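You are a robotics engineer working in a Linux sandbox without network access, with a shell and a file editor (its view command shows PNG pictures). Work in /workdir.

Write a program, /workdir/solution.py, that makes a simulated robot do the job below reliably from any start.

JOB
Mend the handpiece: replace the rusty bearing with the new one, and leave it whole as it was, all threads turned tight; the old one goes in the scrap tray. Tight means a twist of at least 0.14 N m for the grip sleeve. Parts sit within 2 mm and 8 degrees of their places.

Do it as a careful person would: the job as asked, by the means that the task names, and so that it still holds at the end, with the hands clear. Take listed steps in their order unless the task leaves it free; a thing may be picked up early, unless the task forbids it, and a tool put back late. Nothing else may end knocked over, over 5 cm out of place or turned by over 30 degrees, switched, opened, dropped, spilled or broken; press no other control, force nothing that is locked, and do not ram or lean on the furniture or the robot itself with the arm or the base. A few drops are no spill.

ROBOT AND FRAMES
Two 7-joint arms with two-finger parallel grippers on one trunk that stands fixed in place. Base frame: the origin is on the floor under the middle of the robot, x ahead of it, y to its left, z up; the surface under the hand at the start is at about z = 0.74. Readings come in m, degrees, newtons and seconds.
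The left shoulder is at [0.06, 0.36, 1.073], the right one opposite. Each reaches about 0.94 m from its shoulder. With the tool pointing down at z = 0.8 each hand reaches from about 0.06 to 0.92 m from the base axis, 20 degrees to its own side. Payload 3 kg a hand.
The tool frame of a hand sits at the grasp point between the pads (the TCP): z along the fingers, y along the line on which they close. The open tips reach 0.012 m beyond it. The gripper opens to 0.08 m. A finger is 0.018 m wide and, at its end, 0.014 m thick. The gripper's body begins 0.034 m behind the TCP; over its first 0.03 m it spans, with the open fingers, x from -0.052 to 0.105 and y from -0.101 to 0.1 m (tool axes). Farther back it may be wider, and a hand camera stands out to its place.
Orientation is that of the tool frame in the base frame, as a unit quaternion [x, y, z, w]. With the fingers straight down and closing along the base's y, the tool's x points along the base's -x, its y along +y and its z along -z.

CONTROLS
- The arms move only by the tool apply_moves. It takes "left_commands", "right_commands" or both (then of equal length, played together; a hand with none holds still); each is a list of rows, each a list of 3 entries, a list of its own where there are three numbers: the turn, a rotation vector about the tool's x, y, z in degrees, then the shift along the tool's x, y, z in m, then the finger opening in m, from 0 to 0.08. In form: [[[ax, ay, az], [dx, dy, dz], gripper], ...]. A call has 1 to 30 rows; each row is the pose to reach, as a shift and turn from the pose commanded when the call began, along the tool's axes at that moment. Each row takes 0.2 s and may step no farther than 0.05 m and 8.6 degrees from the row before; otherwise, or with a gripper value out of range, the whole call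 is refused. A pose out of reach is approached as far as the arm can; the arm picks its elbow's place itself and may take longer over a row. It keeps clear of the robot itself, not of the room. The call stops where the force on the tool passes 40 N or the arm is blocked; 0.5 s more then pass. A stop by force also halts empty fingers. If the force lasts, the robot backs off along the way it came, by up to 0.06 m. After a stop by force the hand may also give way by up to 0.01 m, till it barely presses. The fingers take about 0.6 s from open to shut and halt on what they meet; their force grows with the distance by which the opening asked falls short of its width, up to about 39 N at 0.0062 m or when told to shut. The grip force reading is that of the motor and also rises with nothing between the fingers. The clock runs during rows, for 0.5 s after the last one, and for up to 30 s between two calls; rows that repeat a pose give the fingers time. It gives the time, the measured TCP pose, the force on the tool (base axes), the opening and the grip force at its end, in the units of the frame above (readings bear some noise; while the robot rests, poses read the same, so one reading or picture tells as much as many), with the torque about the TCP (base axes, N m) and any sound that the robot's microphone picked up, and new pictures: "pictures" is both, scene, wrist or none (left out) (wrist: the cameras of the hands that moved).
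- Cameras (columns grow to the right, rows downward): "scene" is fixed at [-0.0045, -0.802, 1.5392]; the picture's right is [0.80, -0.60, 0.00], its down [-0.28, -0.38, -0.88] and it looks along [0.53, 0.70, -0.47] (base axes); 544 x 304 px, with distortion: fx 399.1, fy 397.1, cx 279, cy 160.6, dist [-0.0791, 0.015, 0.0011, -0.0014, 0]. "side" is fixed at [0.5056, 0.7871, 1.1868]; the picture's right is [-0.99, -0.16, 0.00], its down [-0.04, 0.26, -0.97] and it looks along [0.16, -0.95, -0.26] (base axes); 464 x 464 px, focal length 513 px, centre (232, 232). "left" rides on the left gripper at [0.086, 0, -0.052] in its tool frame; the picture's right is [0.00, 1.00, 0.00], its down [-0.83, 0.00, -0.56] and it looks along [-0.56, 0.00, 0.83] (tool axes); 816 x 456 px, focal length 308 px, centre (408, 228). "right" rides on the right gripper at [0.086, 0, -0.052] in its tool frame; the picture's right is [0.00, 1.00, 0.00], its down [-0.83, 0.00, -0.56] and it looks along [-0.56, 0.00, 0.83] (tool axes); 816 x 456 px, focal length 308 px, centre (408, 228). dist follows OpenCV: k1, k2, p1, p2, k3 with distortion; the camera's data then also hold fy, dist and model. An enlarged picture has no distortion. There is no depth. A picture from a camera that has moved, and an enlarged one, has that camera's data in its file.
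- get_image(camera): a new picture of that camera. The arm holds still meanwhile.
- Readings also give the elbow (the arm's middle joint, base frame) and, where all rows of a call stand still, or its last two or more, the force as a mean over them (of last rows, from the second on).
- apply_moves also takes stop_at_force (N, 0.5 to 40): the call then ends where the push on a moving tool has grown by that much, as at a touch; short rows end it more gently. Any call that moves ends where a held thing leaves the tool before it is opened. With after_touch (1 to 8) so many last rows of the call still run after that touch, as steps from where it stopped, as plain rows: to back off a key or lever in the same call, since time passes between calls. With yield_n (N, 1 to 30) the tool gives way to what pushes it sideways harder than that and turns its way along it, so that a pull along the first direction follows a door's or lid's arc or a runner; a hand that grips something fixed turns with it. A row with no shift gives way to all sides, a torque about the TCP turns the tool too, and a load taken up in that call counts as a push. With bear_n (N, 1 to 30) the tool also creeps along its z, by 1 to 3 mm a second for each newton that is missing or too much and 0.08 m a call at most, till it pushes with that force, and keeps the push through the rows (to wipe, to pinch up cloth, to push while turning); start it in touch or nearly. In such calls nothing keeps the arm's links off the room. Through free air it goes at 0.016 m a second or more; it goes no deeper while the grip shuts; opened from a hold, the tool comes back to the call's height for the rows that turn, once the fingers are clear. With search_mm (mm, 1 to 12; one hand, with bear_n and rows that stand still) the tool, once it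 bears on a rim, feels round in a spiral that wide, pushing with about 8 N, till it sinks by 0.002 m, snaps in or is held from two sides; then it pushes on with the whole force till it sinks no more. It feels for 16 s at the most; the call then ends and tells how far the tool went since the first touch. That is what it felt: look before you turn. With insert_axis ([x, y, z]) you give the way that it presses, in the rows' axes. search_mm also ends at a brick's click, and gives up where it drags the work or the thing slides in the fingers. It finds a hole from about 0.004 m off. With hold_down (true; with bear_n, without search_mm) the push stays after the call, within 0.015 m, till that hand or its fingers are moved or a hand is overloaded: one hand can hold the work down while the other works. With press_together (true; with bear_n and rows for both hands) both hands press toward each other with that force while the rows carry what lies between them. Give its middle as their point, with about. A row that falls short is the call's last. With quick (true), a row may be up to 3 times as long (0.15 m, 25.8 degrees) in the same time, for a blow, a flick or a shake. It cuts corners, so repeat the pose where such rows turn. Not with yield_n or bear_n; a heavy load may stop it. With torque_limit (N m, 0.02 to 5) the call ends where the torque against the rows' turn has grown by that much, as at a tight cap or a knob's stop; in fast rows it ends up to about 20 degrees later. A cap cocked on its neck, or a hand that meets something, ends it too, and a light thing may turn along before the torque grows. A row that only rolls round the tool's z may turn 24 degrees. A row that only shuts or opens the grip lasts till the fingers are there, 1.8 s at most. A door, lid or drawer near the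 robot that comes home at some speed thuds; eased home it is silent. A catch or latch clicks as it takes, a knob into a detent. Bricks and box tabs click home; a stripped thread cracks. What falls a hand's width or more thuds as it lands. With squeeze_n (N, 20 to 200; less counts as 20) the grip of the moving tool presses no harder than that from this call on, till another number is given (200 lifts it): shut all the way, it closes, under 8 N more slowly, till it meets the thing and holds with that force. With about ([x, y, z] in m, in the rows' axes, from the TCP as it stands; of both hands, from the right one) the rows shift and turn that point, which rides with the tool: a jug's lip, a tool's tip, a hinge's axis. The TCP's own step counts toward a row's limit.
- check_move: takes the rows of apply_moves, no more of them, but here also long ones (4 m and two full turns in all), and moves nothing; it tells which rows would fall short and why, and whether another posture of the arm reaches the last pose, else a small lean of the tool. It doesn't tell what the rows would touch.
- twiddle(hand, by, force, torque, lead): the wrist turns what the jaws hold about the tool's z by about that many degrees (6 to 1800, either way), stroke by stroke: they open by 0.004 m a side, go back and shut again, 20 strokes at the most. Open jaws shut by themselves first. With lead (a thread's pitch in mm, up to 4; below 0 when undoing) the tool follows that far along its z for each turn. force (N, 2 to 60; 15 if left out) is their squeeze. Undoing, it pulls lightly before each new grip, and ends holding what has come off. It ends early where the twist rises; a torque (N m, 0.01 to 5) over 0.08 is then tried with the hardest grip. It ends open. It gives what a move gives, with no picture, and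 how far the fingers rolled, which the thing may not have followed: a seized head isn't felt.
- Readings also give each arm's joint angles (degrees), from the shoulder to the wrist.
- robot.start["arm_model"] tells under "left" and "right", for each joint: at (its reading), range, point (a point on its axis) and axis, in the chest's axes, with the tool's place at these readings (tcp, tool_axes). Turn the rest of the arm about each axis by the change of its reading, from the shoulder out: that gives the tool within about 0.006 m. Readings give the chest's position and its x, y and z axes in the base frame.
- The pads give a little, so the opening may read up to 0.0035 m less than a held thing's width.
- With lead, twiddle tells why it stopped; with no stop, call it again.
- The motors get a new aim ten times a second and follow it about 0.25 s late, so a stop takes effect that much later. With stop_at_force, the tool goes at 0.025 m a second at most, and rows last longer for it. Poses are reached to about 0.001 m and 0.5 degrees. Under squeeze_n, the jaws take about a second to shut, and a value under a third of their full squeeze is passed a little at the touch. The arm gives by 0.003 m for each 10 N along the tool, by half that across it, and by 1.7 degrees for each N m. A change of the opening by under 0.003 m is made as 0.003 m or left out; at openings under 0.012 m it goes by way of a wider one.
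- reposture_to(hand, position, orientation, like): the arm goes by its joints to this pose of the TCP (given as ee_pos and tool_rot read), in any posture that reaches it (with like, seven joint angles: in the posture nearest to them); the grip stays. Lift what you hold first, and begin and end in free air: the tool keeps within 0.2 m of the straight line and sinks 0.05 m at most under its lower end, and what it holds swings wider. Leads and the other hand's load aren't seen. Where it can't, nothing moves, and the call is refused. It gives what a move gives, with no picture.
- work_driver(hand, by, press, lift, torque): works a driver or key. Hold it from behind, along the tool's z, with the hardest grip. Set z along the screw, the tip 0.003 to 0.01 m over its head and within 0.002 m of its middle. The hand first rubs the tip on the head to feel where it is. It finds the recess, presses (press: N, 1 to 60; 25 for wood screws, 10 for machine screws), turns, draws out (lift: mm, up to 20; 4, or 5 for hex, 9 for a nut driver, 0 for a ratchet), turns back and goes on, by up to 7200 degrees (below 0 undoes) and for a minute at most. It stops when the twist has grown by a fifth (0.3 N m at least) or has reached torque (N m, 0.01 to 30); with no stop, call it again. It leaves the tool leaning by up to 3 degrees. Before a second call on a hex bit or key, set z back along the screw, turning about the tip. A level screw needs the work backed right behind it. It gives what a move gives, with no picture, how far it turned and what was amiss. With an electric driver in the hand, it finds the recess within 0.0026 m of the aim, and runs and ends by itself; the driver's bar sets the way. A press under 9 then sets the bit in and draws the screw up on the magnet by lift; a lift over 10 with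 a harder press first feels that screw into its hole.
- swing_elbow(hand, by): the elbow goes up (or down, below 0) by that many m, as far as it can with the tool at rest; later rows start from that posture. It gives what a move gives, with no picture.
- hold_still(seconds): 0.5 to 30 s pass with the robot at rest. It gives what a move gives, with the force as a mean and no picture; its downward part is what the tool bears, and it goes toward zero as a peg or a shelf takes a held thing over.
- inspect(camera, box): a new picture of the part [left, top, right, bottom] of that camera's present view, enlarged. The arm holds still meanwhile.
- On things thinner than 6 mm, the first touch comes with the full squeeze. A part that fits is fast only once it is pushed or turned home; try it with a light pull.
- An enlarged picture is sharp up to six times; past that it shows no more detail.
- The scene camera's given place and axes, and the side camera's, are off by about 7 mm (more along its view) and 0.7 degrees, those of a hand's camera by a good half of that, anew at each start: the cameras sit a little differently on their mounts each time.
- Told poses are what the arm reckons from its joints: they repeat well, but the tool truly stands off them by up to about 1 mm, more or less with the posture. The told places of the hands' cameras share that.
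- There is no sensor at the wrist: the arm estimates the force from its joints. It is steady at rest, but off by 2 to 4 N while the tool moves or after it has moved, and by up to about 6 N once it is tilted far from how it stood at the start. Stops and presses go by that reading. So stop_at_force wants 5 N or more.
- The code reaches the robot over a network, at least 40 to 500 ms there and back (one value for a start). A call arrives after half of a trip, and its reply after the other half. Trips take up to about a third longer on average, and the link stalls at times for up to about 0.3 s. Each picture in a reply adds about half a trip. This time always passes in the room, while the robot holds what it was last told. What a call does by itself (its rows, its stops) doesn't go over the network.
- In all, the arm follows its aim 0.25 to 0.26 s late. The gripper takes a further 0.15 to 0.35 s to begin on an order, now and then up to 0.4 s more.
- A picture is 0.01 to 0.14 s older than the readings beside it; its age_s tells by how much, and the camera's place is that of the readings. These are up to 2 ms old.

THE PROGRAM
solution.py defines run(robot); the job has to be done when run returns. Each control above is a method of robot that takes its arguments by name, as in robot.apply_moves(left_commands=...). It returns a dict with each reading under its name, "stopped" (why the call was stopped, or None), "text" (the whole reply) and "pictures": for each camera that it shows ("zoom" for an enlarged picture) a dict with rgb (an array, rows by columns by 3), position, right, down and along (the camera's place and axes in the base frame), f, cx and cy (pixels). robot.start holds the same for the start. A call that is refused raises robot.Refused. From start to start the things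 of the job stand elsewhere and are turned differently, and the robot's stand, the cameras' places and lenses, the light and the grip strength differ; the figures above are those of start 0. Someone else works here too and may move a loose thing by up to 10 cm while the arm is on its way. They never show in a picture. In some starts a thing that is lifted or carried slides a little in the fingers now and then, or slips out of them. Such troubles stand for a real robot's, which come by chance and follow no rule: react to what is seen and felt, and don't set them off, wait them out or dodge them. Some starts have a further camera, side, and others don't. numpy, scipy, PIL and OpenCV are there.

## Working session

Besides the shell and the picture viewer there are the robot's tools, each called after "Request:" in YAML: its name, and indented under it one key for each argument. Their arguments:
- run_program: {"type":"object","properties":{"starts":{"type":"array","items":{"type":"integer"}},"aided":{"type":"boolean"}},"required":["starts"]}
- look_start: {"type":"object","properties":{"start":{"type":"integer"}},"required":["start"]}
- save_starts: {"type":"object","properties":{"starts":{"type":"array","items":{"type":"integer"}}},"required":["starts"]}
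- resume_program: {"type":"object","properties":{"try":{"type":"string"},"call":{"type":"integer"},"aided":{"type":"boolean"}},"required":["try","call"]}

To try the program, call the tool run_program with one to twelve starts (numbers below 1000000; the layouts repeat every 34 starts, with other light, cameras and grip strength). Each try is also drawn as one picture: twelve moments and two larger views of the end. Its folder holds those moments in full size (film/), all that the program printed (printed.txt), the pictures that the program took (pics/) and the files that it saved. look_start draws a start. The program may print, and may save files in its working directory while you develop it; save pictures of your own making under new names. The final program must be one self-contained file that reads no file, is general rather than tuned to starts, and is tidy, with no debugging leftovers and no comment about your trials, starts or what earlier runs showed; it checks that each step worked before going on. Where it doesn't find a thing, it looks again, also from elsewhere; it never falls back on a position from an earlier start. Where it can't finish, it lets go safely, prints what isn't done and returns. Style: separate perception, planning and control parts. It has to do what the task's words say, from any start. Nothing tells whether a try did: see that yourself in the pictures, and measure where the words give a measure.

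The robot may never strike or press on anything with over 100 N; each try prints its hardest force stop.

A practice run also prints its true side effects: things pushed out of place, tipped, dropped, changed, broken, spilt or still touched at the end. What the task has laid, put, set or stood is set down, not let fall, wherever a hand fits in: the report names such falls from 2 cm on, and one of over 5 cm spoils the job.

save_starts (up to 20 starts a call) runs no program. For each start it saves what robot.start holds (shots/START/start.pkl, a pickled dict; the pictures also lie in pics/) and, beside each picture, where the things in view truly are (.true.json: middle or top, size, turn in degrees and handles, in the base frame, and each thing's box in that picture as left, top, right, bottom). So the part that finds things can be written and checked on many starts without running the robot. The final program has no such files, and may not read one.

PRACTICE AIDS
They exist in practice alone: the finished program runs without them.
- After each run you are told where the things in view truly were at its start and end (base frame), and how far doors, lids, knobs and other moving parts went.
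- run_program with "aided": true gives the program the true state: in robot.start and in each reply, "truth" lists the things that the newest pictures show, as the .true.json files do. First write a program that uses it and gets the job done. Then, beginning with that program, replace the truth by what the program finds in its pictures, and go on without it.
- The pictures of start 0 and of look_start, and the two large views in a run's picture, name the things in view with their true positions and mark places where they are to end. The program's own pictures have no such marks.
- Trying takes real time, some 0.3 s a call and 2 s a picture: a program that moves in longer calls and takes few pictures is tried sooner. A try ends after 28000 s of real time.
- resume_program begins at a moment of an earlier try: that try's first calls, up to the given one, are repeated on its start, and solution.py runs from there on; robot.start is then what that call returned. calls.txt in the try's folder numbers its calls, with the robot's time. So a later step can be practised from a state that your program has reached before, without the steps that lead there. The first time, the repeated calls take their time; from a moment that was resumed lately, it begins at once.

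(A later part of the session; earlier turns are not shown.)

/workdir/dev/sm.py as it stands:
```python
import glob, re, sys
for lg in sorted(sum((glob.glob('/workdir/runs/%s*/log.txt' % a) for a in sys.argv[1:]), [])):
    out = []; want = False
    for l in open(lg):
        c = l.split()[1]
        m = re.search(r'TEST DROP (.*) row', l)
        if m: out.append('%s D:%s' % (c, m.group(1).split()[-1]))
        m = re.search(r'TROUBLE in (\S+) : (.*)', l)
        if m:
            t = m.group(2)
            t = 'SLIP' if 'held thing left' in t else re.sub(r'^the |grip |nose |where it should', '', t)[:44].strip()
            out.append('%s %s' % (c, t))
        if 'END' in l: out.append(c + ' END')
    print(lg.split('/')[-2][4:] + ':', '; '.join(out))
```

```bash
cd /workdir && cat dev/src/10_shapes.py; cat dev/debug.py; python3 dev/sm.py 038
```

```text
# ======================================================================================
# Shapes
# ======================================================================================

class Shape:
    """Something whose edges can be looked for in a picture."""
    spins = [0]         # turns about its z axis that look different
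    spin_sd = 0.0
    size_sd = 0.015
    black = False


class TurnedShape(Shape):
    """A body of revolution about its z axis, with its foot at the origin.

    All lists hold (radius, height) in mm: `outside` runs up the outside, `bore` down the
    inside, and `rings` are further circles that show as edges.  `slopes` are the angles by
    which its axis may point down when it lies on a level surface.
    """
    CELL = 0.1 * MM

    def __init__(self, outside, bore, rings, slopes=(0,), black=False):
        self.slopes, self.black = slopes, black
        self.outside = np.array(outside, float) * MM
        self.rings = np.array(rings, float).reshape(-1, 2) * MM
        self.radius, self.length = self.outside.max(0)
        self.middle = UP * self.length / 2
        self.spacing = float(np.clip(self.radius / 9, 0.45 * MM, 1.2 * MM))
        section = np.vstack([self.outside, np.array(bore, float) * MM])
        section[section[:, 0] == 0, 0] = -MM
        solid = np.zeros((int(self.length / self.CELL) + 6, int(self.radius / self.CELL) + 6), np.uint8)
        cv2.fillPoly(solid, [np.rint(section / self.CELL).astype(np.int32) + (0, 2)], 1)
        self.solid = cv2.erode(solid, np.ones((5, 5), np.uint8)) > 0

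    def contains(self, points):
        column = (np.hypot(points[..., 0], points[..., 1]) / self.CELL + 0.5).astype(int)
        row = (points[..., 2] / self.CELL + 2.5).astype(int)
        return self.solid[row.clip(0, self.solid.shape[0] - 1), column.clip(0, self.solid.shape[1] - 1)]

    def lowest(self, pose):
        """The height of its lowest point in a pose."""
        radii, heights = self.outside.T
        return pose.p[2] + (heights * pose.axis[2] - radii * norm(pose.axis[:2])).min()

    def resting(self, pose, z):
        """A pose, raised or lowered till the shape rests on a surface at a height."""
        return pose.raised(z - self.lowest(pose))

    def lying(self, place, angle, slope):
        """Its pose when it lies over a point of a surface, with its top toward a heading."""
        rotation = turned(angle * UP) @ turned([0, 90 + slope, 0])
        return self.resting(Pose(place - rotation @ self.middle, rotation), place[2])

    def arc(self, radius, height, start, end):
        count = int(round(abs(end - start) * radius / self.spacing))
        angles = start + (np.arange(count) + 0.5) / max(count, 1) * (end - start)
        cos, sin = np.cos(angles), np.sin(angles)
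        return np.column_stack([radius * cos, radius * sin, height + 0 * cos]), np.column_stack([-sin, cos, 0 * cos])

    def silhouette(self, eye):
        """Lines along the flanks where they turn away from the eye, joined by arcs."""
        bearing, distance = np.arctan2(eye[1], eye[0]), max(np.hypot(eye[0], eye[1]), 1e-6)
        corners = np.vstack([[0, self.outside[0, 1]], self.outside, [0, self.length]])
        pieces, previous = [], None
        for (r0, h0), (r1, h1) in zip(corners, corners[1:]):
            cosine = (r0 + (r1 - r0) / max(h1 - h0, 1e-9) * (eye[2] - h0)) / distance
            half = np.arccos(np.clip(cosine, -1, 1))
            for sign in (-1, 1):
                if previous is not None:
                    pieces.append(self.arc(r0, h0, bearing + sign * previous, bearing + sign * half))
                if abs(cosine) < 0.99:
                    outward = towards(np.degrees(bearing + sign * half))
                    pieces.append(straight(r0 * outward + h0 * UP, r1 * outward + h1 * UP, 1.3 * self.spacing))
            previous = half
        return pieces

    def outline(self, eye):
        """Points and tangents of the edges that can be seen from a place."""
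        pieces = self.silhouette(eye) + [self.arc(radius, height, 0, 2 * np.pi) for radius, height in self.rings
                                         if abs(unit(eye - height * UP)[2]) > 0.25]
        points, tangents = (np.vstack(column) for column in zip(*pieces))
        depths = np.arange(0.6 * MM, min(self.length + 2 * self.radius, 0.04), 0.7 * MM)
        hidden = self.contains(points[:, None] + depths[:, None] * unit(eye - points)[:, None]).any(1)
        return points[~hidden], tangents[~hidden]


class CoilShape(Shape):
    """A spring about its z axis, with its foot at the origin and some of each end wound flat.  Sizes in mm."""
    spins, spin_sd, black = range(0, 360, 30), 20.0, True

    def __init__(self, radius, length, wire, turns, flat):
        self.radius, self.length, self.wire = radius * MM, length * MM, wire * MM / 2
        self.middle = UP * self.length / 2
        wound = np.linspace(0, turns, 200)
        heights = np.interp(wound, [flat, turns - flat], [1.4 * self.wire, self.length - 1.4 * self.wire])
        self.line = np.array([(self.radius - self.wire) * towards(360 * turn) for turn in wound]) + np.outer(heights, UP)

    def outline(self, eye):
        """Points and tangents of the edges that stand against the background."""
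        tangents = unit(np.gradient(self.line, axis=0))
        aside = self.wire * unit(np.cross(tangents, eye - self.line))
        points = np.vstack([self.line + aside, self.line - aside])
        offsets = self.line - points[:, None]
        along = np.einsum('ijk,ik->ij', offsets, unit(eye - points))
        hidden = ((abs(along) > 2 * self.wire) & ((offsets ** 2).sum(2) - along ** 2 < 1.4 * self.wire ** 2)).any(1)
        return points[~hidden], np.vstack([tangents, tangents])[~hidden]


class WireShape(Shape):
    """A shape given by pieces of edge that are always in sight."""
    size_sd = 0.0

    def __init__(self, pieces):
        self.points, self.tangents = (np.vstack(column) for column in zip(*pieces))
        self.middle = self.points.mean(0)

    def outline(self, eye):
        return self.points, self.tangents


def straight(start, end, spacing):
    """Points and tangents along a straight edge."""
    count = int(round(norm(end - start) / spacing))
    shares = (np.arange(count)[:, None] + 0.5) / max(count, 1)
    return start + shares * (end - start), np.tile(unit(end - start), (count, 1))


# Edges of one fingertip in the tool frame (mm), with y counted from the face of its pad.
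FINGER_EDGES = np.array([
    [(9.09, 9.52, -5.0), (9.09, 9.48, 9.0)], [(9.09, 14.46, -5.0), (9.09, 14.24, 9.0)],
    [(-6.5, 8.0, -6.18), (9.0, 8.03, -6.18)], [(-6.76, 0.8, -6.5), (-7.16, 8.0, -6.5)],
    [(8.75, 1.0, -5.36), (8.75, 8.3, -5.39)], [(8.75, 1.0, 9.67), (8.75, 14.0, 9.95)]]) * MM
FINGER_BLOCKS = [lattice((-9.3, 9.3), (-0.4, 15), (-6.5, 10)) * MM,
                 np.vstack([lattice((-10, 10), (8, 17), [-6]), lattice((-10, 10), (19, 28), [-30])]) * MM]
CAMERA_MOUNT = Pose(np.array([86.6, 0, -52.4]) * MM,
                    Rotation.from_matrix([[0, -0.8263, -0.5633], [1, 0, 0], [0, -0.5633, 0.8263]]).as_matrix())


def on_both_fingers(points, opening):
    return [(points + (0, opening / 2, 0)) * (1, side, 1) for side in (1, -1)]


def finger_shape(opening):
    return WireShape([straight(*edge, 0.7 * MM) for edges in on_both_fingers(FINGER_EDGES, opening) for edge in edges])


# Length, width and height of the larger things.
PLATE_SIZE = (0.110, 0.085, 0.005)
CLAMP_SIZE = (0.056, 0.056, 0.046)
CLAMP_SCREW = lattice([-0.033, 0.033], span(0.018, 0.006), [0.032])      # where its head may stand out
BLOCK_SIZE = (0.060, 0.034, 0.020)
TRAY_SIZE = (0.100, 0.080, 0.022)
CARD_SIZE = (0.420, 0.193, 0.265)


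# ---- development tracing ----
import functools, traceback
np.set_printoptions(precision=4, suppress=True, linewidth=200)
class _D: t = 0; truth = {}; n = 0; job = None; depth = 0; calls = 0
_KEY = {'bur': 'grinding bur', 'nose cone': 'nose cone', 'grip sleeve': 'grip sleeve', 'front bearing': 'red', 'spring': 'prel', 'spacer': 'brass', 'rusty bearing': 'rusty', 'new bearing': 'bearing'}
def _tr(part):
    for k, t in _D.truth.items():
        if k.startswith(_KEY[part.name]): return t
_D.file = open('log.txt', 'w'); _D.said = 0; _D.say = 0
def _log(*a):
    print('%6.1f c%d' % (_D.t, _D.calls) + ' ' * _D.depth, *a, file=_D.file, flush=True)
    if str(a[0]).startswith('TROUBLE') and _D.said < _D.say: _D.said += 1; print('c%d' % _D.calls, ' '.join(map(str, a[1:]))[:110])
class _Spy:
    def __init__(s, r): s._r = r; s.start = r.start; s.Refused = r.Refused
    def __getattr__(s, k):
        f = getattr(s._r, k)
        def g(**kw):
            _D.calls += 1
            r = f(**kw); _D.t = r.get('time_s', _D.t)
            if k == 'check_move':
                if 'every row' not in r['text']: _log('  check:', r['text'][:130].replace('\n', ' '))
                return r
            if r.get('truth'): _D.truth.update({t['name']: t for t in r['truth'] if 'centre' in t})
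            x = [l[:150] for l in r['text'].split('\n') if l.startswith(('heard', 'stopped', 'fingers rolled')) or 'out of reach' in l]
            if x or r.get('stopped'): _log('  !', x or r['stopped'][:150])
            return r
        return g
def _trace(cls, name, post=None, quiet=False):
    f = getattr(cls, name)
    @functools.wraps(f)
    def g(s, *a, **k):
        nm = ' '.join(x.name for x in a if isinstance(x, Part))
        if not quiet: _log('>', name, nm)
        _D.depth += 1
        try: r = f(s, *a, **k)
        except Trouble as e:
            if not getattr(e, 'told', 0): _log('TROUBLE in', name, ':', str(e)[:160]); e.told = 1
            raise
        finally: _D.depth -= 1
        if post: _log(' ', name, nm, post(s, r, *a))
        return r
    setattr(cls, name, g)
def _overlay(view, shape, pose, tag):
    im = ((abs(view.rgb) / 255) ** 0.7 * 255).astype(np.uint8)[:, :, ::-1].copy()
    _, px, _ = projected_outline(shape, pose, view)
    for (u, v), ok in zip(px, view.shows(px)):
        if abs(u) < 5000 and abs(v) < 5000: cv2.circle(im, (int(round(u * 16)), int(round(v * 16))), 16, (0, 255, 255) if ok else (255, 0, 255), -1, cv2.LINE_AA, 4)
    im = im[::-1, ::-1].copy(); cv2.putText(im, tag, (190, 22), 0, 0.7, (0, 0, 255), 2)
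    _D.n += 1; cv2.imwrite('o%03d.jpg' % _D.n, im)
    import pickle
    pickle.dump(dict(png=cv2.imencode('.png', view.rgb.astype(np.uint8))[1], blind=cv2.imencode('.png', view.blind)[1], told=(view.told.p, view.told.R), camera=(view.camera.p, view.camera.R), f=view.f, centre=view.centre, tint=view.table_tint, truth=_D.truth, pose=(pose.p, pose.R)), open('o%03d.pkl' % _D.n, 'wb'))
_ls = locate_shape
def locate_shape(shape, view, *a, **k):
    fit = _ls(shape, view, *a, **k)
    parts = [p for p in (BUR, CONE, SLEEVE, FRONT_BEARING, SPRING, SPACER, RUSTY_BEARING, NEW_BEARING) if p.shape is shape or (p is BUR and shape is SUNK_BUR) or (p is SPRING and shape is HELD_SPRING)]
    nm = parts[0].name if parts else 'wire'; c = fit.pose.place(shape.middle); e = ''
    ts = [t for t in map(_tr, parts) if t]
    if ts:
        t = min(ts, key=lambda t: norm(c - t['centre'])); e = 'err %s tilt %s' % (((c - t['centre']) * 1e3).round(1), t['tilt'])
    _overlay(view, shape, fit.pose, 'c%d %s %.2f' % (_D.calls, nm, fit.support))
    _log('   fit o%03d %s sup %.2f seen %.2f at %s lean %.1f %s' % (_D.n, nm, fit.support, fit.seen, fit.pose.p, angle_between(fit.pose.axis, UP), e))
    return fit
_st = lambda a: 'p %s lag %.1f w %.4f' % (a.pose.p, a.lag * 1e3, a.width)
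_sn = lambda s: s and 'az %.0f tilt %.0f p %s' % (s.azimuth, s.tilt, s.p)
for _n in ('survey', 'lay_aside', 'fit', 'take_off', 'set_down', 'pick_up', 'stow_bur', 'scrap', 'check_scrapped', 'search', 'recover', 'find', 'drive', 'lay_in_tray', 'release', 'look_around'):
    _trace(Job, _n)
_trace(Job, 'check_hold', lambda s, r: 'foot %s tilt %.1f w %.4f' % ((r.foot * 1e3).round(1), r.tilt, s.arm.width), True)
_trace(Job, 'find_axis', lambda s, r, *a: '%s %s mount %s %.2f' % (r, s.arm.side, s.arm.mount_error.p, s.arm.mount_support), True)
_trace(Job, 'grip', lambda s, r, *a: s.arm.side + ' ' + _st(s.arm) + ' q7 %.0f tilt %.0f' % (s.arm.roll, a[0].tilt), True)
_trace(Job, 'is_home', lambda s, r, p, t: '%s off %.1f' % (r, (s.mounted[p] - p.seat) * 1e3), True)
_trace(Job, 'stance_aside', lambda s, r, *a: _sn(r), True)
_sp = set_in_planes
def set_in_planes(*a):
    r = _sp(*a); _log('   lean by planes', r.axis * 57.3, 'cross %.2f' % norm(np.cross(*a[2])), _tr(BUR) and _tr(BUR)['tilt']); return r
_trace(Job, 'enter', lambda s, r, *a: r)
_trace(Job, 'identify', lambda s, r, *a: '%s at %s' % (r, a[1]), True)
_trace(Job, 'spot_on_table', lambda s, r, *a: r and _sn(r[0]), True)
_trace(Job, 'choose_grasp', lambda s, r, *a: r and _sn(r.stance) + ' skew %d shift %.0f off %.0f hold %.0f %s room %.1f' % (r.skew, r.shift * 1e3, r.offset * 1e3, r.hold.tilt, s.arm.side, 1e3 * r.room(s.arm.limb, s.bench.around(r.part))), True)
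_trace(Arm, 'feel_down', lambda s, r, *a: '%s to %.4f %s' % (r, a[0].p[2], _st(s)), True)
_trace(Arm, 'wring', lambda s, r, *a: _st(s), True)
_so = stands_out
def stands_out(*a):
    r = _so(*a); _log('   stands_out %.2f' % r); return r
_fs = find_strays
def find_strays(views, bodies, centre, reach):
    r = _fs(views, bodies, centre, reach)
    if r:
        v = views[-1].ignoring(bodies); im = ((v.rgb / 255) ** 0.7 * 255).astype(np.uint8)[:, :, ::-1].copy(); im[v.blind > 0] //= 2
        for p in r: cv2.polylines(im, [v.project(p.pose.place([(a * p.length / 2, b * p.width / 2, 0) for a, b in ((1, 1), (1, -1), (-1, -1), (-1, 1))])).astype(np.int32)], True, (0, 255, 255), 1)
        _D.n += 1; cv2.imwrite('o%03d.jpg' % _D.n, im[::-1, ::-1])
        _log('   strays o%03d' % _D.n, ['%s %.0fx%.0f' % (p.pose.p[:2].round(3), p.length * 1e3, p.width * 1e3) for p in r])
    return r
import pickle, os
_PARTS = {p.name: p for p in (*STACK, NEW_BEARING)}
class _Pk(pickle.Pickler):
    def persistent_id(s, o):
        if isinstance(o, Part): return ('part', o.name)
        if isinstance(o, Shape): return ('shape', next(n for n, p in _PARTS.items() if p.shape is o))
        if isinstance(o, _Spy): return ('robot', 0)
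        if isinstance(o, type) and o.__module__ == Pose.__module__ and globals().get(o.__name__) is o: return ('class', o.__name__)
class _Up(pickle.Unpickler):
    def persistent_load(s, i):
        return {'part': lambda n: _PARTS[n], 'shape': lambda n: _PARTS[n].shape, 'robot': lambda n: _D.spy, 'class': lambda n: globals()[n]}[i[0]](i[1])
_D.step = 0; _D.skip = 0; _D.only = 99; _D.resume = None; _D.recovering = False
def _snap(job):
    with open('s%04d.pkl' % _D.calls, 'wb') as f: _Pk(f).dump((job, _D.step, _D.calls))
_persist = Job.persist
def _persist2(s, step, part=None):
    if part is None: return _persist(s, step)
    _D.step += 1
    if _D.step < _D.skip or _D.step >= _D.skip + _D.only: return
    _snap(s)
    if _D.recovering: _D.recovering = False; s.recover(part)
    return _persist(s, step, part)
Job.persist = _persist2
_recover = Job.recover
def _recover2(s, part):
    _snap(s); return _recover(s, part)
Job.recover = _recover2
_DROPS = []     # (method, part name, height of the TCP or None, shift in xy)
def _dropper(name):
    f = getattr(Job, name)
    def g(s, *a, **k):
        for d in list(_DROPS):
            if s.arm.hold and d[:2] == (name, s.arm.hold.part.name):
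                _DROPS.remove(d); arm = s.arm
                st = arm.stance; st = replace(st, p=at_height(s.axis + d[3], d[2]), tilt=d[4] if len(d) > 4 else st.tilt); arm.travel(st)
                _log('TEST DROP', d); arm.set_jaws(arm.hold.part.opening); arm.play([arm.stance] * 5); arm.rise(); arm.set_jaws(0.0)
        return f(s, *a, **k)
    setattr(Job, name, g)
for _n in ('set_down', 'stow_bur', 'lay_in_tray', 'entry_azimuth'): _dropper(_n)
_D.drop_p = 0; _D.salt = 0; _D.dropped = {}; _D.most = 2; _D.parts = None
_cross = Arm.cross_to
def _cross2(s, goal):
    if _D.drop_p and s.is_loaded and _D.dropped.get(s.hold.part.name, 0) < _D.most and (not _D.parts or s.hold.part.name in _D.parts):
        steps = s.limb.path([s.stance, *route(s.stance, goal, s.hold)])
        if len(steps) > 6 and _D.rng.random() < _D.drop_p:
            k = int(_D.rng.integers(4, min(len(steps), 22) + 1)); nm = s.hold.part.name
            _D.dropped[nm] = _D.dropped.get(nm, 0) + 1
            cmd = s.commands([t.pose for t in steps[:k]]); rows = list(cmd.values())[0]
            for r in rows[k - 3:]: r[2] = min(s.width + 0.02, 0.08)
            s.read(s.call('apply_moves', **cmd)); s.trust_reading(); s.opening = rows[-1][2]
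            _log('TEST DROP', nm, 'row %d/%d' % (k, len(steps)), s.pose.p); s.set_jaws(0.0)
            e = Trouble('test drop'); e.told = 1; raise e
    return _cross(s, goal)
Arm.cross_to = _cross2
def run(robot):
    _D.spy = _Spy(robot); _D.rng = np.random.default_rng([_D.salt, int(np.sum(robot.start['pictures']['left']['rgb'], dtype=np.int64))])
    try:
        if _D.resume:
            job, _D.skip, _D.calls = _Up(open(_D.resume, 'rb')).load(); job.survey = lambda: None
            _snap0 = _snap
            globals()['_snap'] = lambda j: None
        else: job = Job(_D.spy)
        job.run()
    except Exception: print(traceback.format_exc())
    _log('END')
start68: c79 D:cone; c226 D:bearing; c410 D:spring; c470 D:bearing; c638 D:bur; c663 D:bur; c804 bur has gone down beside its place; c891 END
start69: c42 D:bur; c72 D:cone; c262 D:bearing; c333 D:spacer; c357 D:spacer; c432 spring cannot be made out in the fingers; c435 spring cannot be made out in the fingers; c528 D:spring; c615 D:spring; c927 END
start70: c139 SLIP; c257 D:bearing; c394 SLIP; c448 D:bearing; c473 D:bearing; c667 D:bur; c707 D:bur; c725 bur cannot be got at; c740 bur cannot be got at; c755 bur cannot be got at; c769 bur cannot be got at; c784 bur cannot be got at; c799 bur cannot be got at; c802 END
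start71: c45 D:bur; c135 D:bearing; c447 front bearing cannot be got at; c470 front bearing cannot be got at; c493 front bearing cannot be got at; c516 front bearing cannot be got at; c539 front bearing cannot be got at; c567 front bearing cannot be got at; c590 front bearing cannot be got at; c617 front bearing cannot be got at; c620 END
start72: c47 D:bur; c75 D:cone; c99 sleeve cannot be made out in the fingers; c100 SLIP; c112 SLIP; c325 SLIP; c370 new bearing does not rest; c502 D:spring; c716 left hand cannot get to [0.626 0.152 0.814]; c746 D:bur; c843 END
start73: c109 D:sleeve; c162 D:spring; c186 D:spacer; c393 D:spacer; c424 spacer cannot be got at; c434 spacer cannot be got at; c443 spacer cannot be got at; c455 spacer cannot be got at; c464 spacer cannot be got at; c474 spacer cannot be got at; c483 spacer cannot be got at; c486 END
start74: c42 D:bur; c114 D:sleeve; c145 SLIP; c238 D:bearing; c266 D:bearing; c319 D:bearing; c403 spacer does not rest; c462 D:spring; c487 D:spring; c603 sleeve does not rest; c637 sleeve does not rest; c656 sleeve does not rest; c675 sleeve does not rest; c694 sleeve does not rest; c713 sleeve does not rest; c732 sleeve does not rest; c751 sleeve does not rest; c754 END
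start75: c163 D:spring; c370 spring is nowhere to be seen; c374 END
start76: c48 D:bur; c109 D:sleeve; c175 D:spring; c245 D:bearing; c266 rusty bearing does not rest; c285 rusty bearing does not rest; c304 rusty bearing does not rest; c322 rusty bearing does not rest; c341 rusty bearing does not rest; c360 rusty bearing does not rest; c379 rusty bearing does not rest; c382 END
start77: c165 D:spring; c234 D:bearing; c525 D:bur; c588 bur does not rest; c654 END
start78: c45 D:bur; c342 D:spring; c378 spring cannot be got at; c732 END
start79: c42 D:bur; c181 D:spacer; c528 left hand cannot get to [0.597 0.076 0.814]; c559 D:bur; c648 END
```

```bash
cd /workdir && cat dev/lg.sh; ls runs | tail -14; dev/lg.sh 038_start74 114 160 190 | grep -v "check:" | head -70
```

```text
#!/bin/bash
# usage: lg.sh run from to [width]
awk -v a=$2 -v b=$3 '{split($2,x,"c"); if (x[2]>=a && x[2]<=b) print}' /workdir/runs/$1/log.txt | cut -c8-${4:-170}
037_start66
037_start67
038_start68
038_start69
038_start70
038_start71
038_start72
038_start73
038_start74
038_start75
038_start76
038_start77
038_start78
038_start79
c114     ! ['heard: thud']
c114   TEST DROP grip sleeve row 14/18 [0.6677 0.1816 0.9644]
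c115 > recover grip sleeve
c115  > release 
c118  > find grip sleeve
c118   > search grip sleeve
c121       strays o024 ['[0.699 0.147] 26x23']
c124        fit o025 grip sleeve sup 0.52 seen 1.00 at [0.708  0.1097 0.7557] lean 95.3 err [ 0.7  0.5 -3.8] tilt 83
c124        fit o026 grip sleeve sup 0.41 seen 1.00 at [0.7021 0.1303 0.74  ] lean 0.0 err [ 5.1 -3.7 10. ] tilt 83
c124        fit o027 grip sleeve sup 0.56 seen 1.00 at [0.6968 0.1065 0.7554] lean 94.7 err [-2.2 -0.6 -3.8] tilt 83
c124        fit o028 grip sleeve sup 0.56 seen 1.00 at [0.6991 0.1077 0.7555] lean 94.8 err [ 0.   0.5 -3.8] tilt 83
c124        stands_out 0.90
c127        fit o029 grip sleeve sup 0.49 seen 1.00 at [0.7071 0.115  0.7559] lean 95.7 err [ 7.3  7.7 -3.8] tilt 83
c128        fit o030 grip sleeve sup 0.62 seen 1.00 at [0.6949 0.1608 0.7543] lean 92.3 err [ 2.5  0.2 -3.8] tilt 83
c128        fit o031 grip sleeve sup 0.35 seen 1.00 at [0.7074 0.1246 0.74  ] lean 0.0 err [10.4 -9.4 10. ] tilt 83
c128        fit o032 grip sleeve sup 0.71 seen 1.00 at [0.693  0.1602 0.7549] lean 93.6 err [ 1.9 -0.1 -3.8] tilt 83
c128        fit o033 grip sleeve sup 0.62 seen 1.00 at [0.6932 0.1605 0.7537] lean 91.1 err [ 1.5  0.1 -3.8] tilt 83
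c128        stands_out 0.98
c128      identify grip sleeve True at [0.699  0.1473 0.74  ]
c128 > lay_aside grip sleeve
c128 > lay_aside front bearing
c128  > take_off front bearing
c132      fit o034 front bearing sup 0.75 seen 1.00 at [0.6905 0.0709 0.8543] lean 0.7 err [ 0.5  0.8 -0.7] tilt 0
c134     grip  left p [0.6903 0.0704 0.8685] lag 0.4 w 0.0129 q7 -0 tilt 0
c138     wring  p [0.6901 0.0705 0.8983] lag 0.2 w 0.0129
c140       fit o035 front bearing sup 0.26 seen 0.72 at [0.6901 0.0702 0.8906] lean 0.2 err [1.1 0.2 0.7] tilt 0
c141       fit o036 front bearing sup 0.93 seen 0.73 at [0.6886 0.0712 0.89  ] lean 0.3 err [-0.4  1.2  0. ] tilt 0
c141     check_hold  foot [ 1.8 -0.  15.2] tilt -0.2 w 0.0126
c141  > set_down 
c143     spot_on_table  az 157 tilt -0 p [0.5866 0.1884 0.7552]
c145     ! ['heard: thud', 'stopped in row 7 (left hand): the held thing left the tool; the commanded pose is now the measured one']
c145   TROUBLE in set_down : the left hand was stopped: stopped in row 7 (left hand): the held thing left the tool; the commanded pose is now the measured one
c145 > recover front bearing
c145  > release 
c148  > find front bearing
c148   > search front bearing
c150       strays o037 ['[0.566 0.111] 9x9']
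c153        fit o038 front bearing sup 0.70 seen 1.00 at [0.5626 0.1115 0.7475] lean 89.8 err [0.4 0.6 0.5] tilt 90
c153        fit o039 front bearing sup 0.45 seen 1.00 at [0.5683 0.1145 0.74  ] lean 0.0 err [ 3.3  2.5 -4. ] tilt 90
c153        stands_out 0.65
c156        fit o040 front bearing sup 0.79 seen 1.00 at [0.5627 0.1115 0.7476] lean 91.1 err [0.6 0.5 0.5] tilt 90
c156      identify front bearing True at [0.5657 0.1108 0.74  ]
c156 > lay_aside front bearing
c156 > lay_aside spring
c156  > take_off spring
c160      fit o041 spring sup 0.73 seen 1.00 at [0.6905 0.0708 0.8441] lean 0.1 err [ 0.4  0.8 -1. ] tilt 0
```

```bash
cd /workdir && sed -n 95,204p dev/src/20_fit.py
```

```text
def disc(radius):
    size = 2 * max(1, int(round(radius))) + 1
    return cv2.getStructuringElement(cv2.MORPH_ELLIPSE, (size, size))


def sample(image, pixels):
    """Interpolated values of an image at a two-dimensional array of pixels."""
    return cv2.remap(image, np.asarray(pixels, np.float32), None, cv2.INTER_LINEAR, borderMode=cv2.BORDER_CONSTANT)


def projected_outline(shape, pose, view):
    """Points on the visible edges of a shape, their pixels, and the edge normals in the picture."""
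    points, tangents = shape.outline(pose.local(view.camera.p))
    points, tangents = pose.place(points), tangents @ pose.R.T
    pixels = view.project(points)
    along = unit(view.project(points + 1e-4 * tangents) - pixels)
    return points, pixels, np.column_stack([-along[:, 1], along[:, 0]])


def search_shape(shape, view, pose, offsets, step, keep=3):
    """The shifts of a pose, out of a lattice of the given step, where its edges match best, with their scores."""
    points, _, normals = projected_outline(shape, pose, view)
    thinned = slice(None, None, max(1, len(points) // 140))
    points, normals = points[thinned], normals[thinned]
    wanted = np.column_stack([normals[:, 0] ** 2 - normals[:, 1] ** 2, 2 * normals[:, 0] * normals[:, 1]])
    blur = max(0.45 * step * view.pixels_per_metre(pose.p), 0.6)
    vectors = cv2.GaussianBlur(view.edges[0], (0, 0), blur)
    scores = np.concatenate([(sample(vectors, view.project(points + chunk[:, None])) * wanted).sum(2).mean(1)
                             for chunk in np.array_split(offsets, 1 + len(offsets) // 4000)])
    best = []
    while len(best) < keep and np.isfinite(scores.max()):
        offset = offsets[scores.argmax()]
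        best.append((scores.max(), pose.shifted(offset)))
        scores[np.linalg.norm(offsets - offset, axis=1) < 3.1 * step] = -np.inf
    return best


def match_edges(view, pixels, normals, reach):
    """For each point: how far along its normal the likeliest edge lies, and how distinct it is."""
    steps = span(reach + 1.5, 0.5)
    lines = pixels[:, None] + steps[:, None] * normals[:, None]
    along = np.column_stack([normals[:, 1], -normals[:, 0]])[:, None]
    profile = sum(sample(view.smooth, lines + shift * along) for shift in (-1.5, 0, 1.5)) / 3
    slope = np.linalg.norm(profile[:, 3:] - profile[:, :-3], axis=2) / 1.5
    steps = (steps[3:] + steps[:-3]) / 2
    peaks = (slope[:, 1:-1] > slope[:, :-2]) & (slope[:, 1:-1] >= slope[:, 2:])
    distinct = np.clip(slope[:, 1:-1] - 1.5 * view.edges[1], 0, None)
    distinct = distinct / (distinct + 3 * view.edges[1]) * peaks
    best = (distinct * np.exp(-0.5 * (steps[1:-1] / (0.8 * reach)) ** 2)).argmax(1)
    rows = np.arange(len(pixels))
    before, peak, after = (slope[rows, best + k] for k in range(3))
    fraction = np.clip(0.5 * (before - after) / np.minimum(before - 2 * peak + after, -1e-6), -0.5, 0.5)
    return steps[best + 1] + 0.5 * fraction, distinct[rows, best]


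@dataclass
class Fit:
    pose: Pose
    support: float      # share of the shape's visible edges that the pictures bear out
    seen: float         # share of the shape's edges that lie in the pictures


def refine_shape(shape, views, pose, shift_sd, turn_sd, basis=np.eye(3), reach=6.0):
    """Slide a shape onto the edges.  The spreads, along the basis, say how freely it may move.

    The shape may also spin about its axis, and seem a little larger or smaller than it is.
    """
    spread = np.maximum([*shift_sd, *np.radians([*turn_sd, shape.spin_sd]), shape.size_sd], 1e-7)
    moved, support, seen = np.zeros(8), 0.0, 0.0
    for radius in [max(reach * share, 1.5) for share in (1, 0.8, 0.6, 0.45, 0.3, 0.3, 0.25)]:
        pivot, pivots = pose.place(shape.middle), np.vstack([basis.T, pose.axis])
        slopes, gaps, weights, total = [], [], [], 0
        for view in views:
            points, pixels, normals = projected_outline(shape, pose, view)
            total += len(points)
            shown = view.shows(pixels)
            if not shown.any():
                continue
            points, pixels, normals = points[shown], pixels[shown], normals[shown]
            gap, weight = match_edges(view, pixels, normals, radius)
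            motions = [*basis.T, *(np.cross(axis, points - pivot) for axis in pivots), points - pivot]
            slopes.append(np.column_stack([((view.project(points + 1e-5 * motion) - pixels) * normals).sum(1) / 1e-5
                                           for motion in motions]))
            gaps.append(gap)
            weights.append(weight)
        if sum(map(len, gaps)) < 12:
            return Fit(pose, 0.0, 0.0)
        slope, gap, weight = np.vstack(slopes) * spread, np.concatenate(gaps), np.concatenate(weights)
        step = np.zeros(8)
        for _ in range(4):
            trust = 0.25 * weight / (1 + ((gap - slope @ step) / (0.4 * radius)) ** 2) ** 2
            step = np.linalg.solve(slope.T @ (slope * trust[:, None]) + np.eye(8), slope.T @ (trust * gap) - moved)
        moved[:7] += step[:7]
        support = float(np.mean(np.minimum(1.6 * weight, 1) * np.exp(-0.5 * (gap - slope @ step) ** 2)))
        seen = len(gap) / total
        step = step * spread
        pose = pose.swung(turned(np.degrees(step[3:7] @ pivots)), pivot).shifted(basis @ step[:3])
    return Fit(pose, support, seen)


def locate_shape(shape, view, guesses, offsets, step, shift_sd, turn_sd=(0, 0, 0), basis=np.eye(3), keep=5):
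    """Search round each guess, refine the best matches, and return the best fit."""
    if shape.black:
        view = view.silhouettes(guesses[0].p)
    spun = [Pose(guess.p, guess.R @ turned(spin * UP)) for guess in guesses for spin in shape.spins]
    matches = sorted((match for pose in spun for match in search_shape(shape, view, pose, offsets, step)),
                     key=lambda match: -match[0])
    reach = float(np.clip(1.2 * step * view.pixels_per_metre(guesses[0].p), 3, 14))
    fits = [refine_shape(shape, [view], pose, shift_sd, turn_sd, basis, reach) for _, pose in matches[:max(keep, len(shape.spins))]]
    return max(fits, key=lambda fit: fit.support * min(1.0, 0.5 + fit.seen))
```

```bash
cd /workdir && dev/lg.sh 038_start74 590 660 170 | grep -v "check:" | head -50; cat dev/lib.py | head -60; cat ov.py
```

```text
c590     wring  p [0.6906 0.0709 0.8667] lag 4.9 w 0.0129
c594      fit o116 front bearing sup 0.71 seen 1.00 at [0.69   0.0712 0.8549] lean 0.5 err [ 0.1  1.2 -0.1] tilt 0
c594    is_home front bearing True off 0.6
c594 > fit grip sleeve
c594  > pick_up grip sleeve
c595     choose_grasp grip sleeve az 101 tilt -26 p [0.6963 0.1452 0.7583] skew 0 shift 0 off 0 hold -117 left room 5.4
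c602      fit o117 grip sleeve sup 0.51 seen 1.00 at [0.693  0.1611 0.7538] lean 90.7 err [ 1.   0.6 -3.6] tilt 83
c603      fit o118 grip sleeve sup 0.55 seen 1.00 at [0.6929 0.1621 0.7548] lean 93.4 err [ 1.1  1.7 -3.8] tilt 83
c603      fit o119 grip sleeve sup 0.39 seen 1.00 at [0.6961 0.1436 0.74  ] lean 0.0 err [-0.9  9.6 10. ] tilt 83
c603      fit o120 grip sleeve sup 0.57 seen 1.00 at [0.6946 0.1494 0.7546] lean 92.9 err [  1.8 -11.2  -3.8] tilt 83
c603      fit o121 grip sleeve sup 0.50 seen 1.00 at [0.6953 0.1481 0.7554] lean 94.6 err [  2.7 -12.5  -3.8] tilt 83
c603   TROUBLE in pick_up : the grip sleeve does not rest where it should
c603 > recover grip sleeve
c603  > release 
c604  > find grip sleeve
c604   > search grip sleeve
c607       strays o122 ['[0.699 0.147] 34x26']
c610        fit o123 grip sleeve sup 0.51 seen 1.00 at [0.649  0.1142 0.7548] lean 93.3 err [-21.4 -15.8  -3.8] tilt 83
c610        fit o124 grip sleeve sup 0.43 seen 1.00 at [0.7011 0.1298 0.74  ] lean 0.0 err [ 4.1 -4.2 10. ] tilt 83
c610        fit o125 grip sleeve sup 0.58 seen 1.00 at [0.7056 0.1089 0.755 ] lean 93.9 err [-0.3  0.3 -3.8] tilt 83
c610        fit o126 grip sleeve sup 0.57 seen 1.00 at [0.7054 0.1092 0.7545] lean 92.6 err [-1.2  0.4 -3.8] tilt 83
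c610        stands_out 0.34
c610      identify grip sleeve False at [0.6992 0.147  0.74  ]
c610    > look_around 
c622       strays o127 ['[0.687 0.153] 16x8', '[0.704 0.147] 33x13']
c625        fit o128 grip sleeve sup 0.60 seen 1.00 at [0.6973 0.1077 0.7553] lean 94.4 err [-0.1  0.6 -3.8] tilt 83
c625        fit o129 grip sleeve sup 0.47 seen 1.00 at [0.6961 0.146  0.74  ] lean 0.0 err [-0.9 12.  10. ] tilt 83
c625        fit o130 grip sleeve sup 0.55 seen 1.00 at [0.6942 0.1578 0.7556] lean 95.0 err [ 1.4 -2.8 -3.8] tilt 83
c625        fit o131 grip sleeve sup 0.56 seen 1.00 at [0.6941 0.1583 0.7559] lean 95.8 err [ 1.3 -2.3 -3.8] tilt 83
c625        stands_out 0.89
c628        fit o132 grip sleeve sup 0.37 seen 1.00 at [0.7057 0.1146 0.7553] lean 94.5 err [ 8.2  7.5 -3.8] tilt 83
c629        fit o133 grip sleeve sup 0.64 seen 1.00 at [0.7013 0.1143 0.7556] lean 95.2 err [ 0.3  6.9 -3.8] tilt 83
c629        fit o134 grip sleeve sup 0.36 seen 1.00 at [0.7033 0.1248 0.74  ] lean 0.0 err [ 6.3 -9.2 10. ] tilt 83
c629        fit o135 grip sleeve sup 0.71 seen 1.00 at [0.6928 0.1603 0.7549] lean 93.6 err [ 1.8 -0.  -3.8] tilt 83
c629        fit o136 grip sleeve sup 0.65 seen 1.00 at [0.6931 0.1607 0.7534] lean 90.4 err [ 1.4  0.2 -3.8] tilt 83
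c629        stands_out 0.98
c629      identify grip sleeve True at [0.6872 0.153  0.74  ]
c629 > fit grip sleeve
c629  > pick_up grip sleeve
c630     choose_grasp grip sleeve az 101 tilt -26 p [0.6962 0.1453 0.7583] skew 0 shift 0 off 0 hold -116 left room 5.4
c636      fit o137 grip sleeve sup 0.50 seen 1.00 at [0.6926 0.163  0.7538] lean 90.7 err [ 0.9  2.6 -3.5] tilt 83
c637      fit o138 grip sleeve sup 0.54 seen 1.00 at [0.6936 0.1584 0.7545] lean 92.8 err [ 1.6 -2.1 -3.8] tilt 83
c637      fit o139 grip sleeve sup 0.38 seen 1.00 at [0.697  0.1448 0.74  ] lean 0.0 err [-0.  10.8 10. ] tilt 83
c637      fit o140 grip sleeve sup 0.55 seen 1.00 at [0.7023 0.1094 0.7551] lean 94.0 err [-0.5  1.7 -3.8] tilt 83
c637      fit o141 grip sleeve sup 0.45 seen 1.00 at [0.7023 0.1097 0.7548] lean 93.5 err [-0.5  2.  -3.8] tilt 83
c637   TROUBLE in pick_up : the grip sleeve does not rest where it should
c637 > recover grip sleeve
c637  > release 
c638  > find grip sleeve
c638   > search grip sleeve
import glob, json, pickle, os
_d = os.path.dirname(os.path.abspath(__file__))
exec(compile(''.join(open(f).read() for f in sorted(glob.glob(_d + '/src/*.py'))), 'sol', 'exec'))
np.set_printoptions(precision=3, suppress=True, linewidth=170)
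def load(name):
    j = json.load(open(name + '.json')); j['rgb'] = cv2.imread(name + '.png')[:, :, ::-1]; return j
def tru(j, name):
    for t in j.get('truth') or []:
        if t['name'].startswith(name) and 'centre' in t: return t
def overlay(view, items, label='', gamma=0.7, up=1):
    im = ((view.rgb / 255) ** gamma * 255).astype(np.uint8)[:, :, ::-1].copy()
    if up != 1: im = cv2.resize(im, None, fx=up, fy=up, interpolation=cv2.INTER_CUBIC)
    for shape, pose in items:
        _, px, _ = projected_outline(shape, pose, view)
        for (u, v), ok in zip((px + 0.5) * up - 0.5, view.shows(px)):
            if abs(u) < 5000 and abs(v) < 5000: cv2.circle(im, (int(round(u * 16)), int(round(v * 16))), 16, (0, 255, 255) if ok else (255, 0, 255), -1, cv2.LINE_AA, 4)
    im = im[::-1, ::-1].copy(); cv2.putText(im, label, (5, 18), 0, 0.6, (0, 0, 255), 2); return im
def sheet(ims, cols, out='/workdir/v/a.jpg', scale=1.0, crop=None):
    if crop: ims = [i[:, i.shape[1] // 2 - crop // 2:i.shape[1] // 2 + crop // 2] for i in ims]
    ims = ims + [ims[0] * 0] * (-len(ims) % cols)
    im = np.vstack([np.hstack(ims[i:i + cols]) for i in range(0, len(ims), cols)])
    cv2.imwrite(out, cv2.resize(im, None, fx=scale, fy=scale, interpolation=cv2.INTER_AREA), [1, 90])
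from scipy.spatial import cKDTree
def bundle(build, x0, sd, iters=8, radii=(6, 5, 4, 3, 2, 2, 1.5, 1.5)):
    """build(x) -> list of (view, mount, shape, pose). Gauss-Newton on edge matches."""
    x = np.array(x0, float); x0 = x.copy(); sd = np.array(sd, float)
    def outl(item):
        v, m, s, p = item; v.camera = v.told @ m; return projected_outline(s, p, v)[1:]
    for r in radii[:iters]:
        M = []
        for it in build(x):
            px, n = outl(it); ok = it[0].shows(px); px, n = px[ok], n[ok]
            g, w = match_edges(it[0], px, n, r); M.append((px, n, g, w))
        def res(x):
            o = []
            for it, (px, n, g, w) in zip(build(x), M):
                q, m = outl(it)
                k = cKDTree(np.c_[q, 6 * (m[:, 0]**2 - m[:, 1]**2), 12 * m[:, 0] * m[:, 1]]).query(np.c_[px, 6 * (n[:, 0]**2 - n[:, 1]**2), 12 * n[:, 0] * n[:, 1]])[1]
                mm = m[k] * np.sign((m[k] * n).sum(1))[:, None]
                o.append(((q[k] - px) * unit(n + mm)).sum(1))
            return np.concatenate(o)
        g = np.concatenate([m[2] for m in M]); w = np.concatenate([m[3] for m in M])
        J = np.zeros((len(g), len(x)))
        for i in np.nonzero(sd)[0]:
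            h = 0.02; d = np.eye(len(x))[i] * h; c = (res(x + d) - res(x - d)) / (2 * h); c[np.abs(c) > 60] = 0; J[:, i] = c * sd[i]
        st = np.zeros(len(x)); mv = (x - x0) / np.maximum(sd, 1e-9)
        for _ in range(4):
            t = 0.25 * w / (1 + ((g - J @ st) / (0.4 * r)) ** 2) ** 2
            st = np.linalg.solve(J.T @ (J * t[:, None]) + np.eye(len(x)), J.T @ (t * g) - mv)
        x = x + st * sd
    e = g - J @ st
    for it in build(x): outl(it)
    return x, np.mean(np.minimum(1.6 * w, 1) * np.exp(-0.5 * e ** 2)), np.median(np.abs(e))
def mount(x): return Pose(np.array(x[:3]) * MM, turned(x[3:6]))
def told_mount(st, side):
    s = pickle.load(open(f'/workdir/shots/{st}/start.pkl', 'rb'))
    return Pose(np.array(s[side + '_ee_pos']), Rotation.from_quat(s[side + '_tool_rot']).as_matrix()).inverse() @ View(s['pictures'][side]).told
_E = {}
def err_of(st, side):
    if (st, side) not in _E:
import sys,glob,cv2,numpy as np
# ov.py rundir n n n ... : sheet of overlays, centre crops
d=sorted(glob.glob('/workdir/runs/'+sys.argv[1]+'*'))[0]; ims=[]; w=456
for a in sys.argv[2:]:
    if a.startswith('w'): w=int(a[1:]); continue
    f=d+'/o%03d.jpg'%int(a) if a.isdigit() else glob.glob(d+'/pics/%03d_*.png'%int(a[1:]))[0]
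    im=cv2.imread(f)
    if not a.isdigit(): im=im[::-1,::-1].copy(); cv2.putText(im,a,(190,22),0,.7,(0,0,255),2)
    im=cv2.resize(im,(816,456)); ims.append(im[:,408-w//2:408+w//2])
c=min(len(ims),1830//w); ims+=[ims[0]*0]*(-len(ims)%c)
cv2.imwrite('/workdir/v/a.jpg',np.vstack([np.hstack(ims[i:i+c]) for i in range(0,len(ims),c)]),[1,90])
```

```bash
cd /workdir && python3 ov.py 038_start74 w600 28 32 117 118 132 135 && sed -n 60,90p dev/lib.py
```

```text
    if (st, side) not in _E:
        s = pickle.load(open(f'/workdir/shots/{st}/start.pkl', 'rb')); v = View(s['pictures'][side])
        f = locate_shape(finger_shape(s[side + '_width']), v, [v.told @ CAMERA_MOUNT.inverse()], lattice(span(.008,.0007),span(.008,.0007),span(.011,.001)) @ v.told.R.T, .0007, [.003]*3, [.2]*3)
        _E[st, side] = CAMERA_MOUNT.inverse() @ f.pose.inverse() @ v.told
    return _E[st, side]
def dview(name):
    st = int(name.split('start')[1].split('/')[0]); j = load('/workdir/runs/' + name); side = 'right' if st % 34 in (1, 28) else 'left'
    v = View(j, err_of(st, side)); v.E = err_of(st, side); v.tool = v.told @ CAMERA_MOUNT.inverse(); v.j = j
    for b in FINGER_BLOCKS:
        for c in on_both_fingers(b, j['width']): v.cover(v.tool.place(c))
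    return v
def oview(run, n):
    d = pickle.load(open('/workdir/runs/%s/o%03d.pkl' % (run, n), 'rb')); R = d['told'][1]
    v = View(dict(rgb=cv2.imdecode(d['png'], -1), position=d['told'][0], right=R[:, 0], down=R[:, 1], along=R[:, 2], f=d['f'], cx=d['centre'][0] + .5, cy=d['centre'][1] + .5))
    v.camera = Pose(*d['camera']); v.blind = cv2.imdecode(d['blind'], -1); v.table_tint = d['tint']; v.truth = d['truth']; v.fit = Pose(*d['pose']); return v
```

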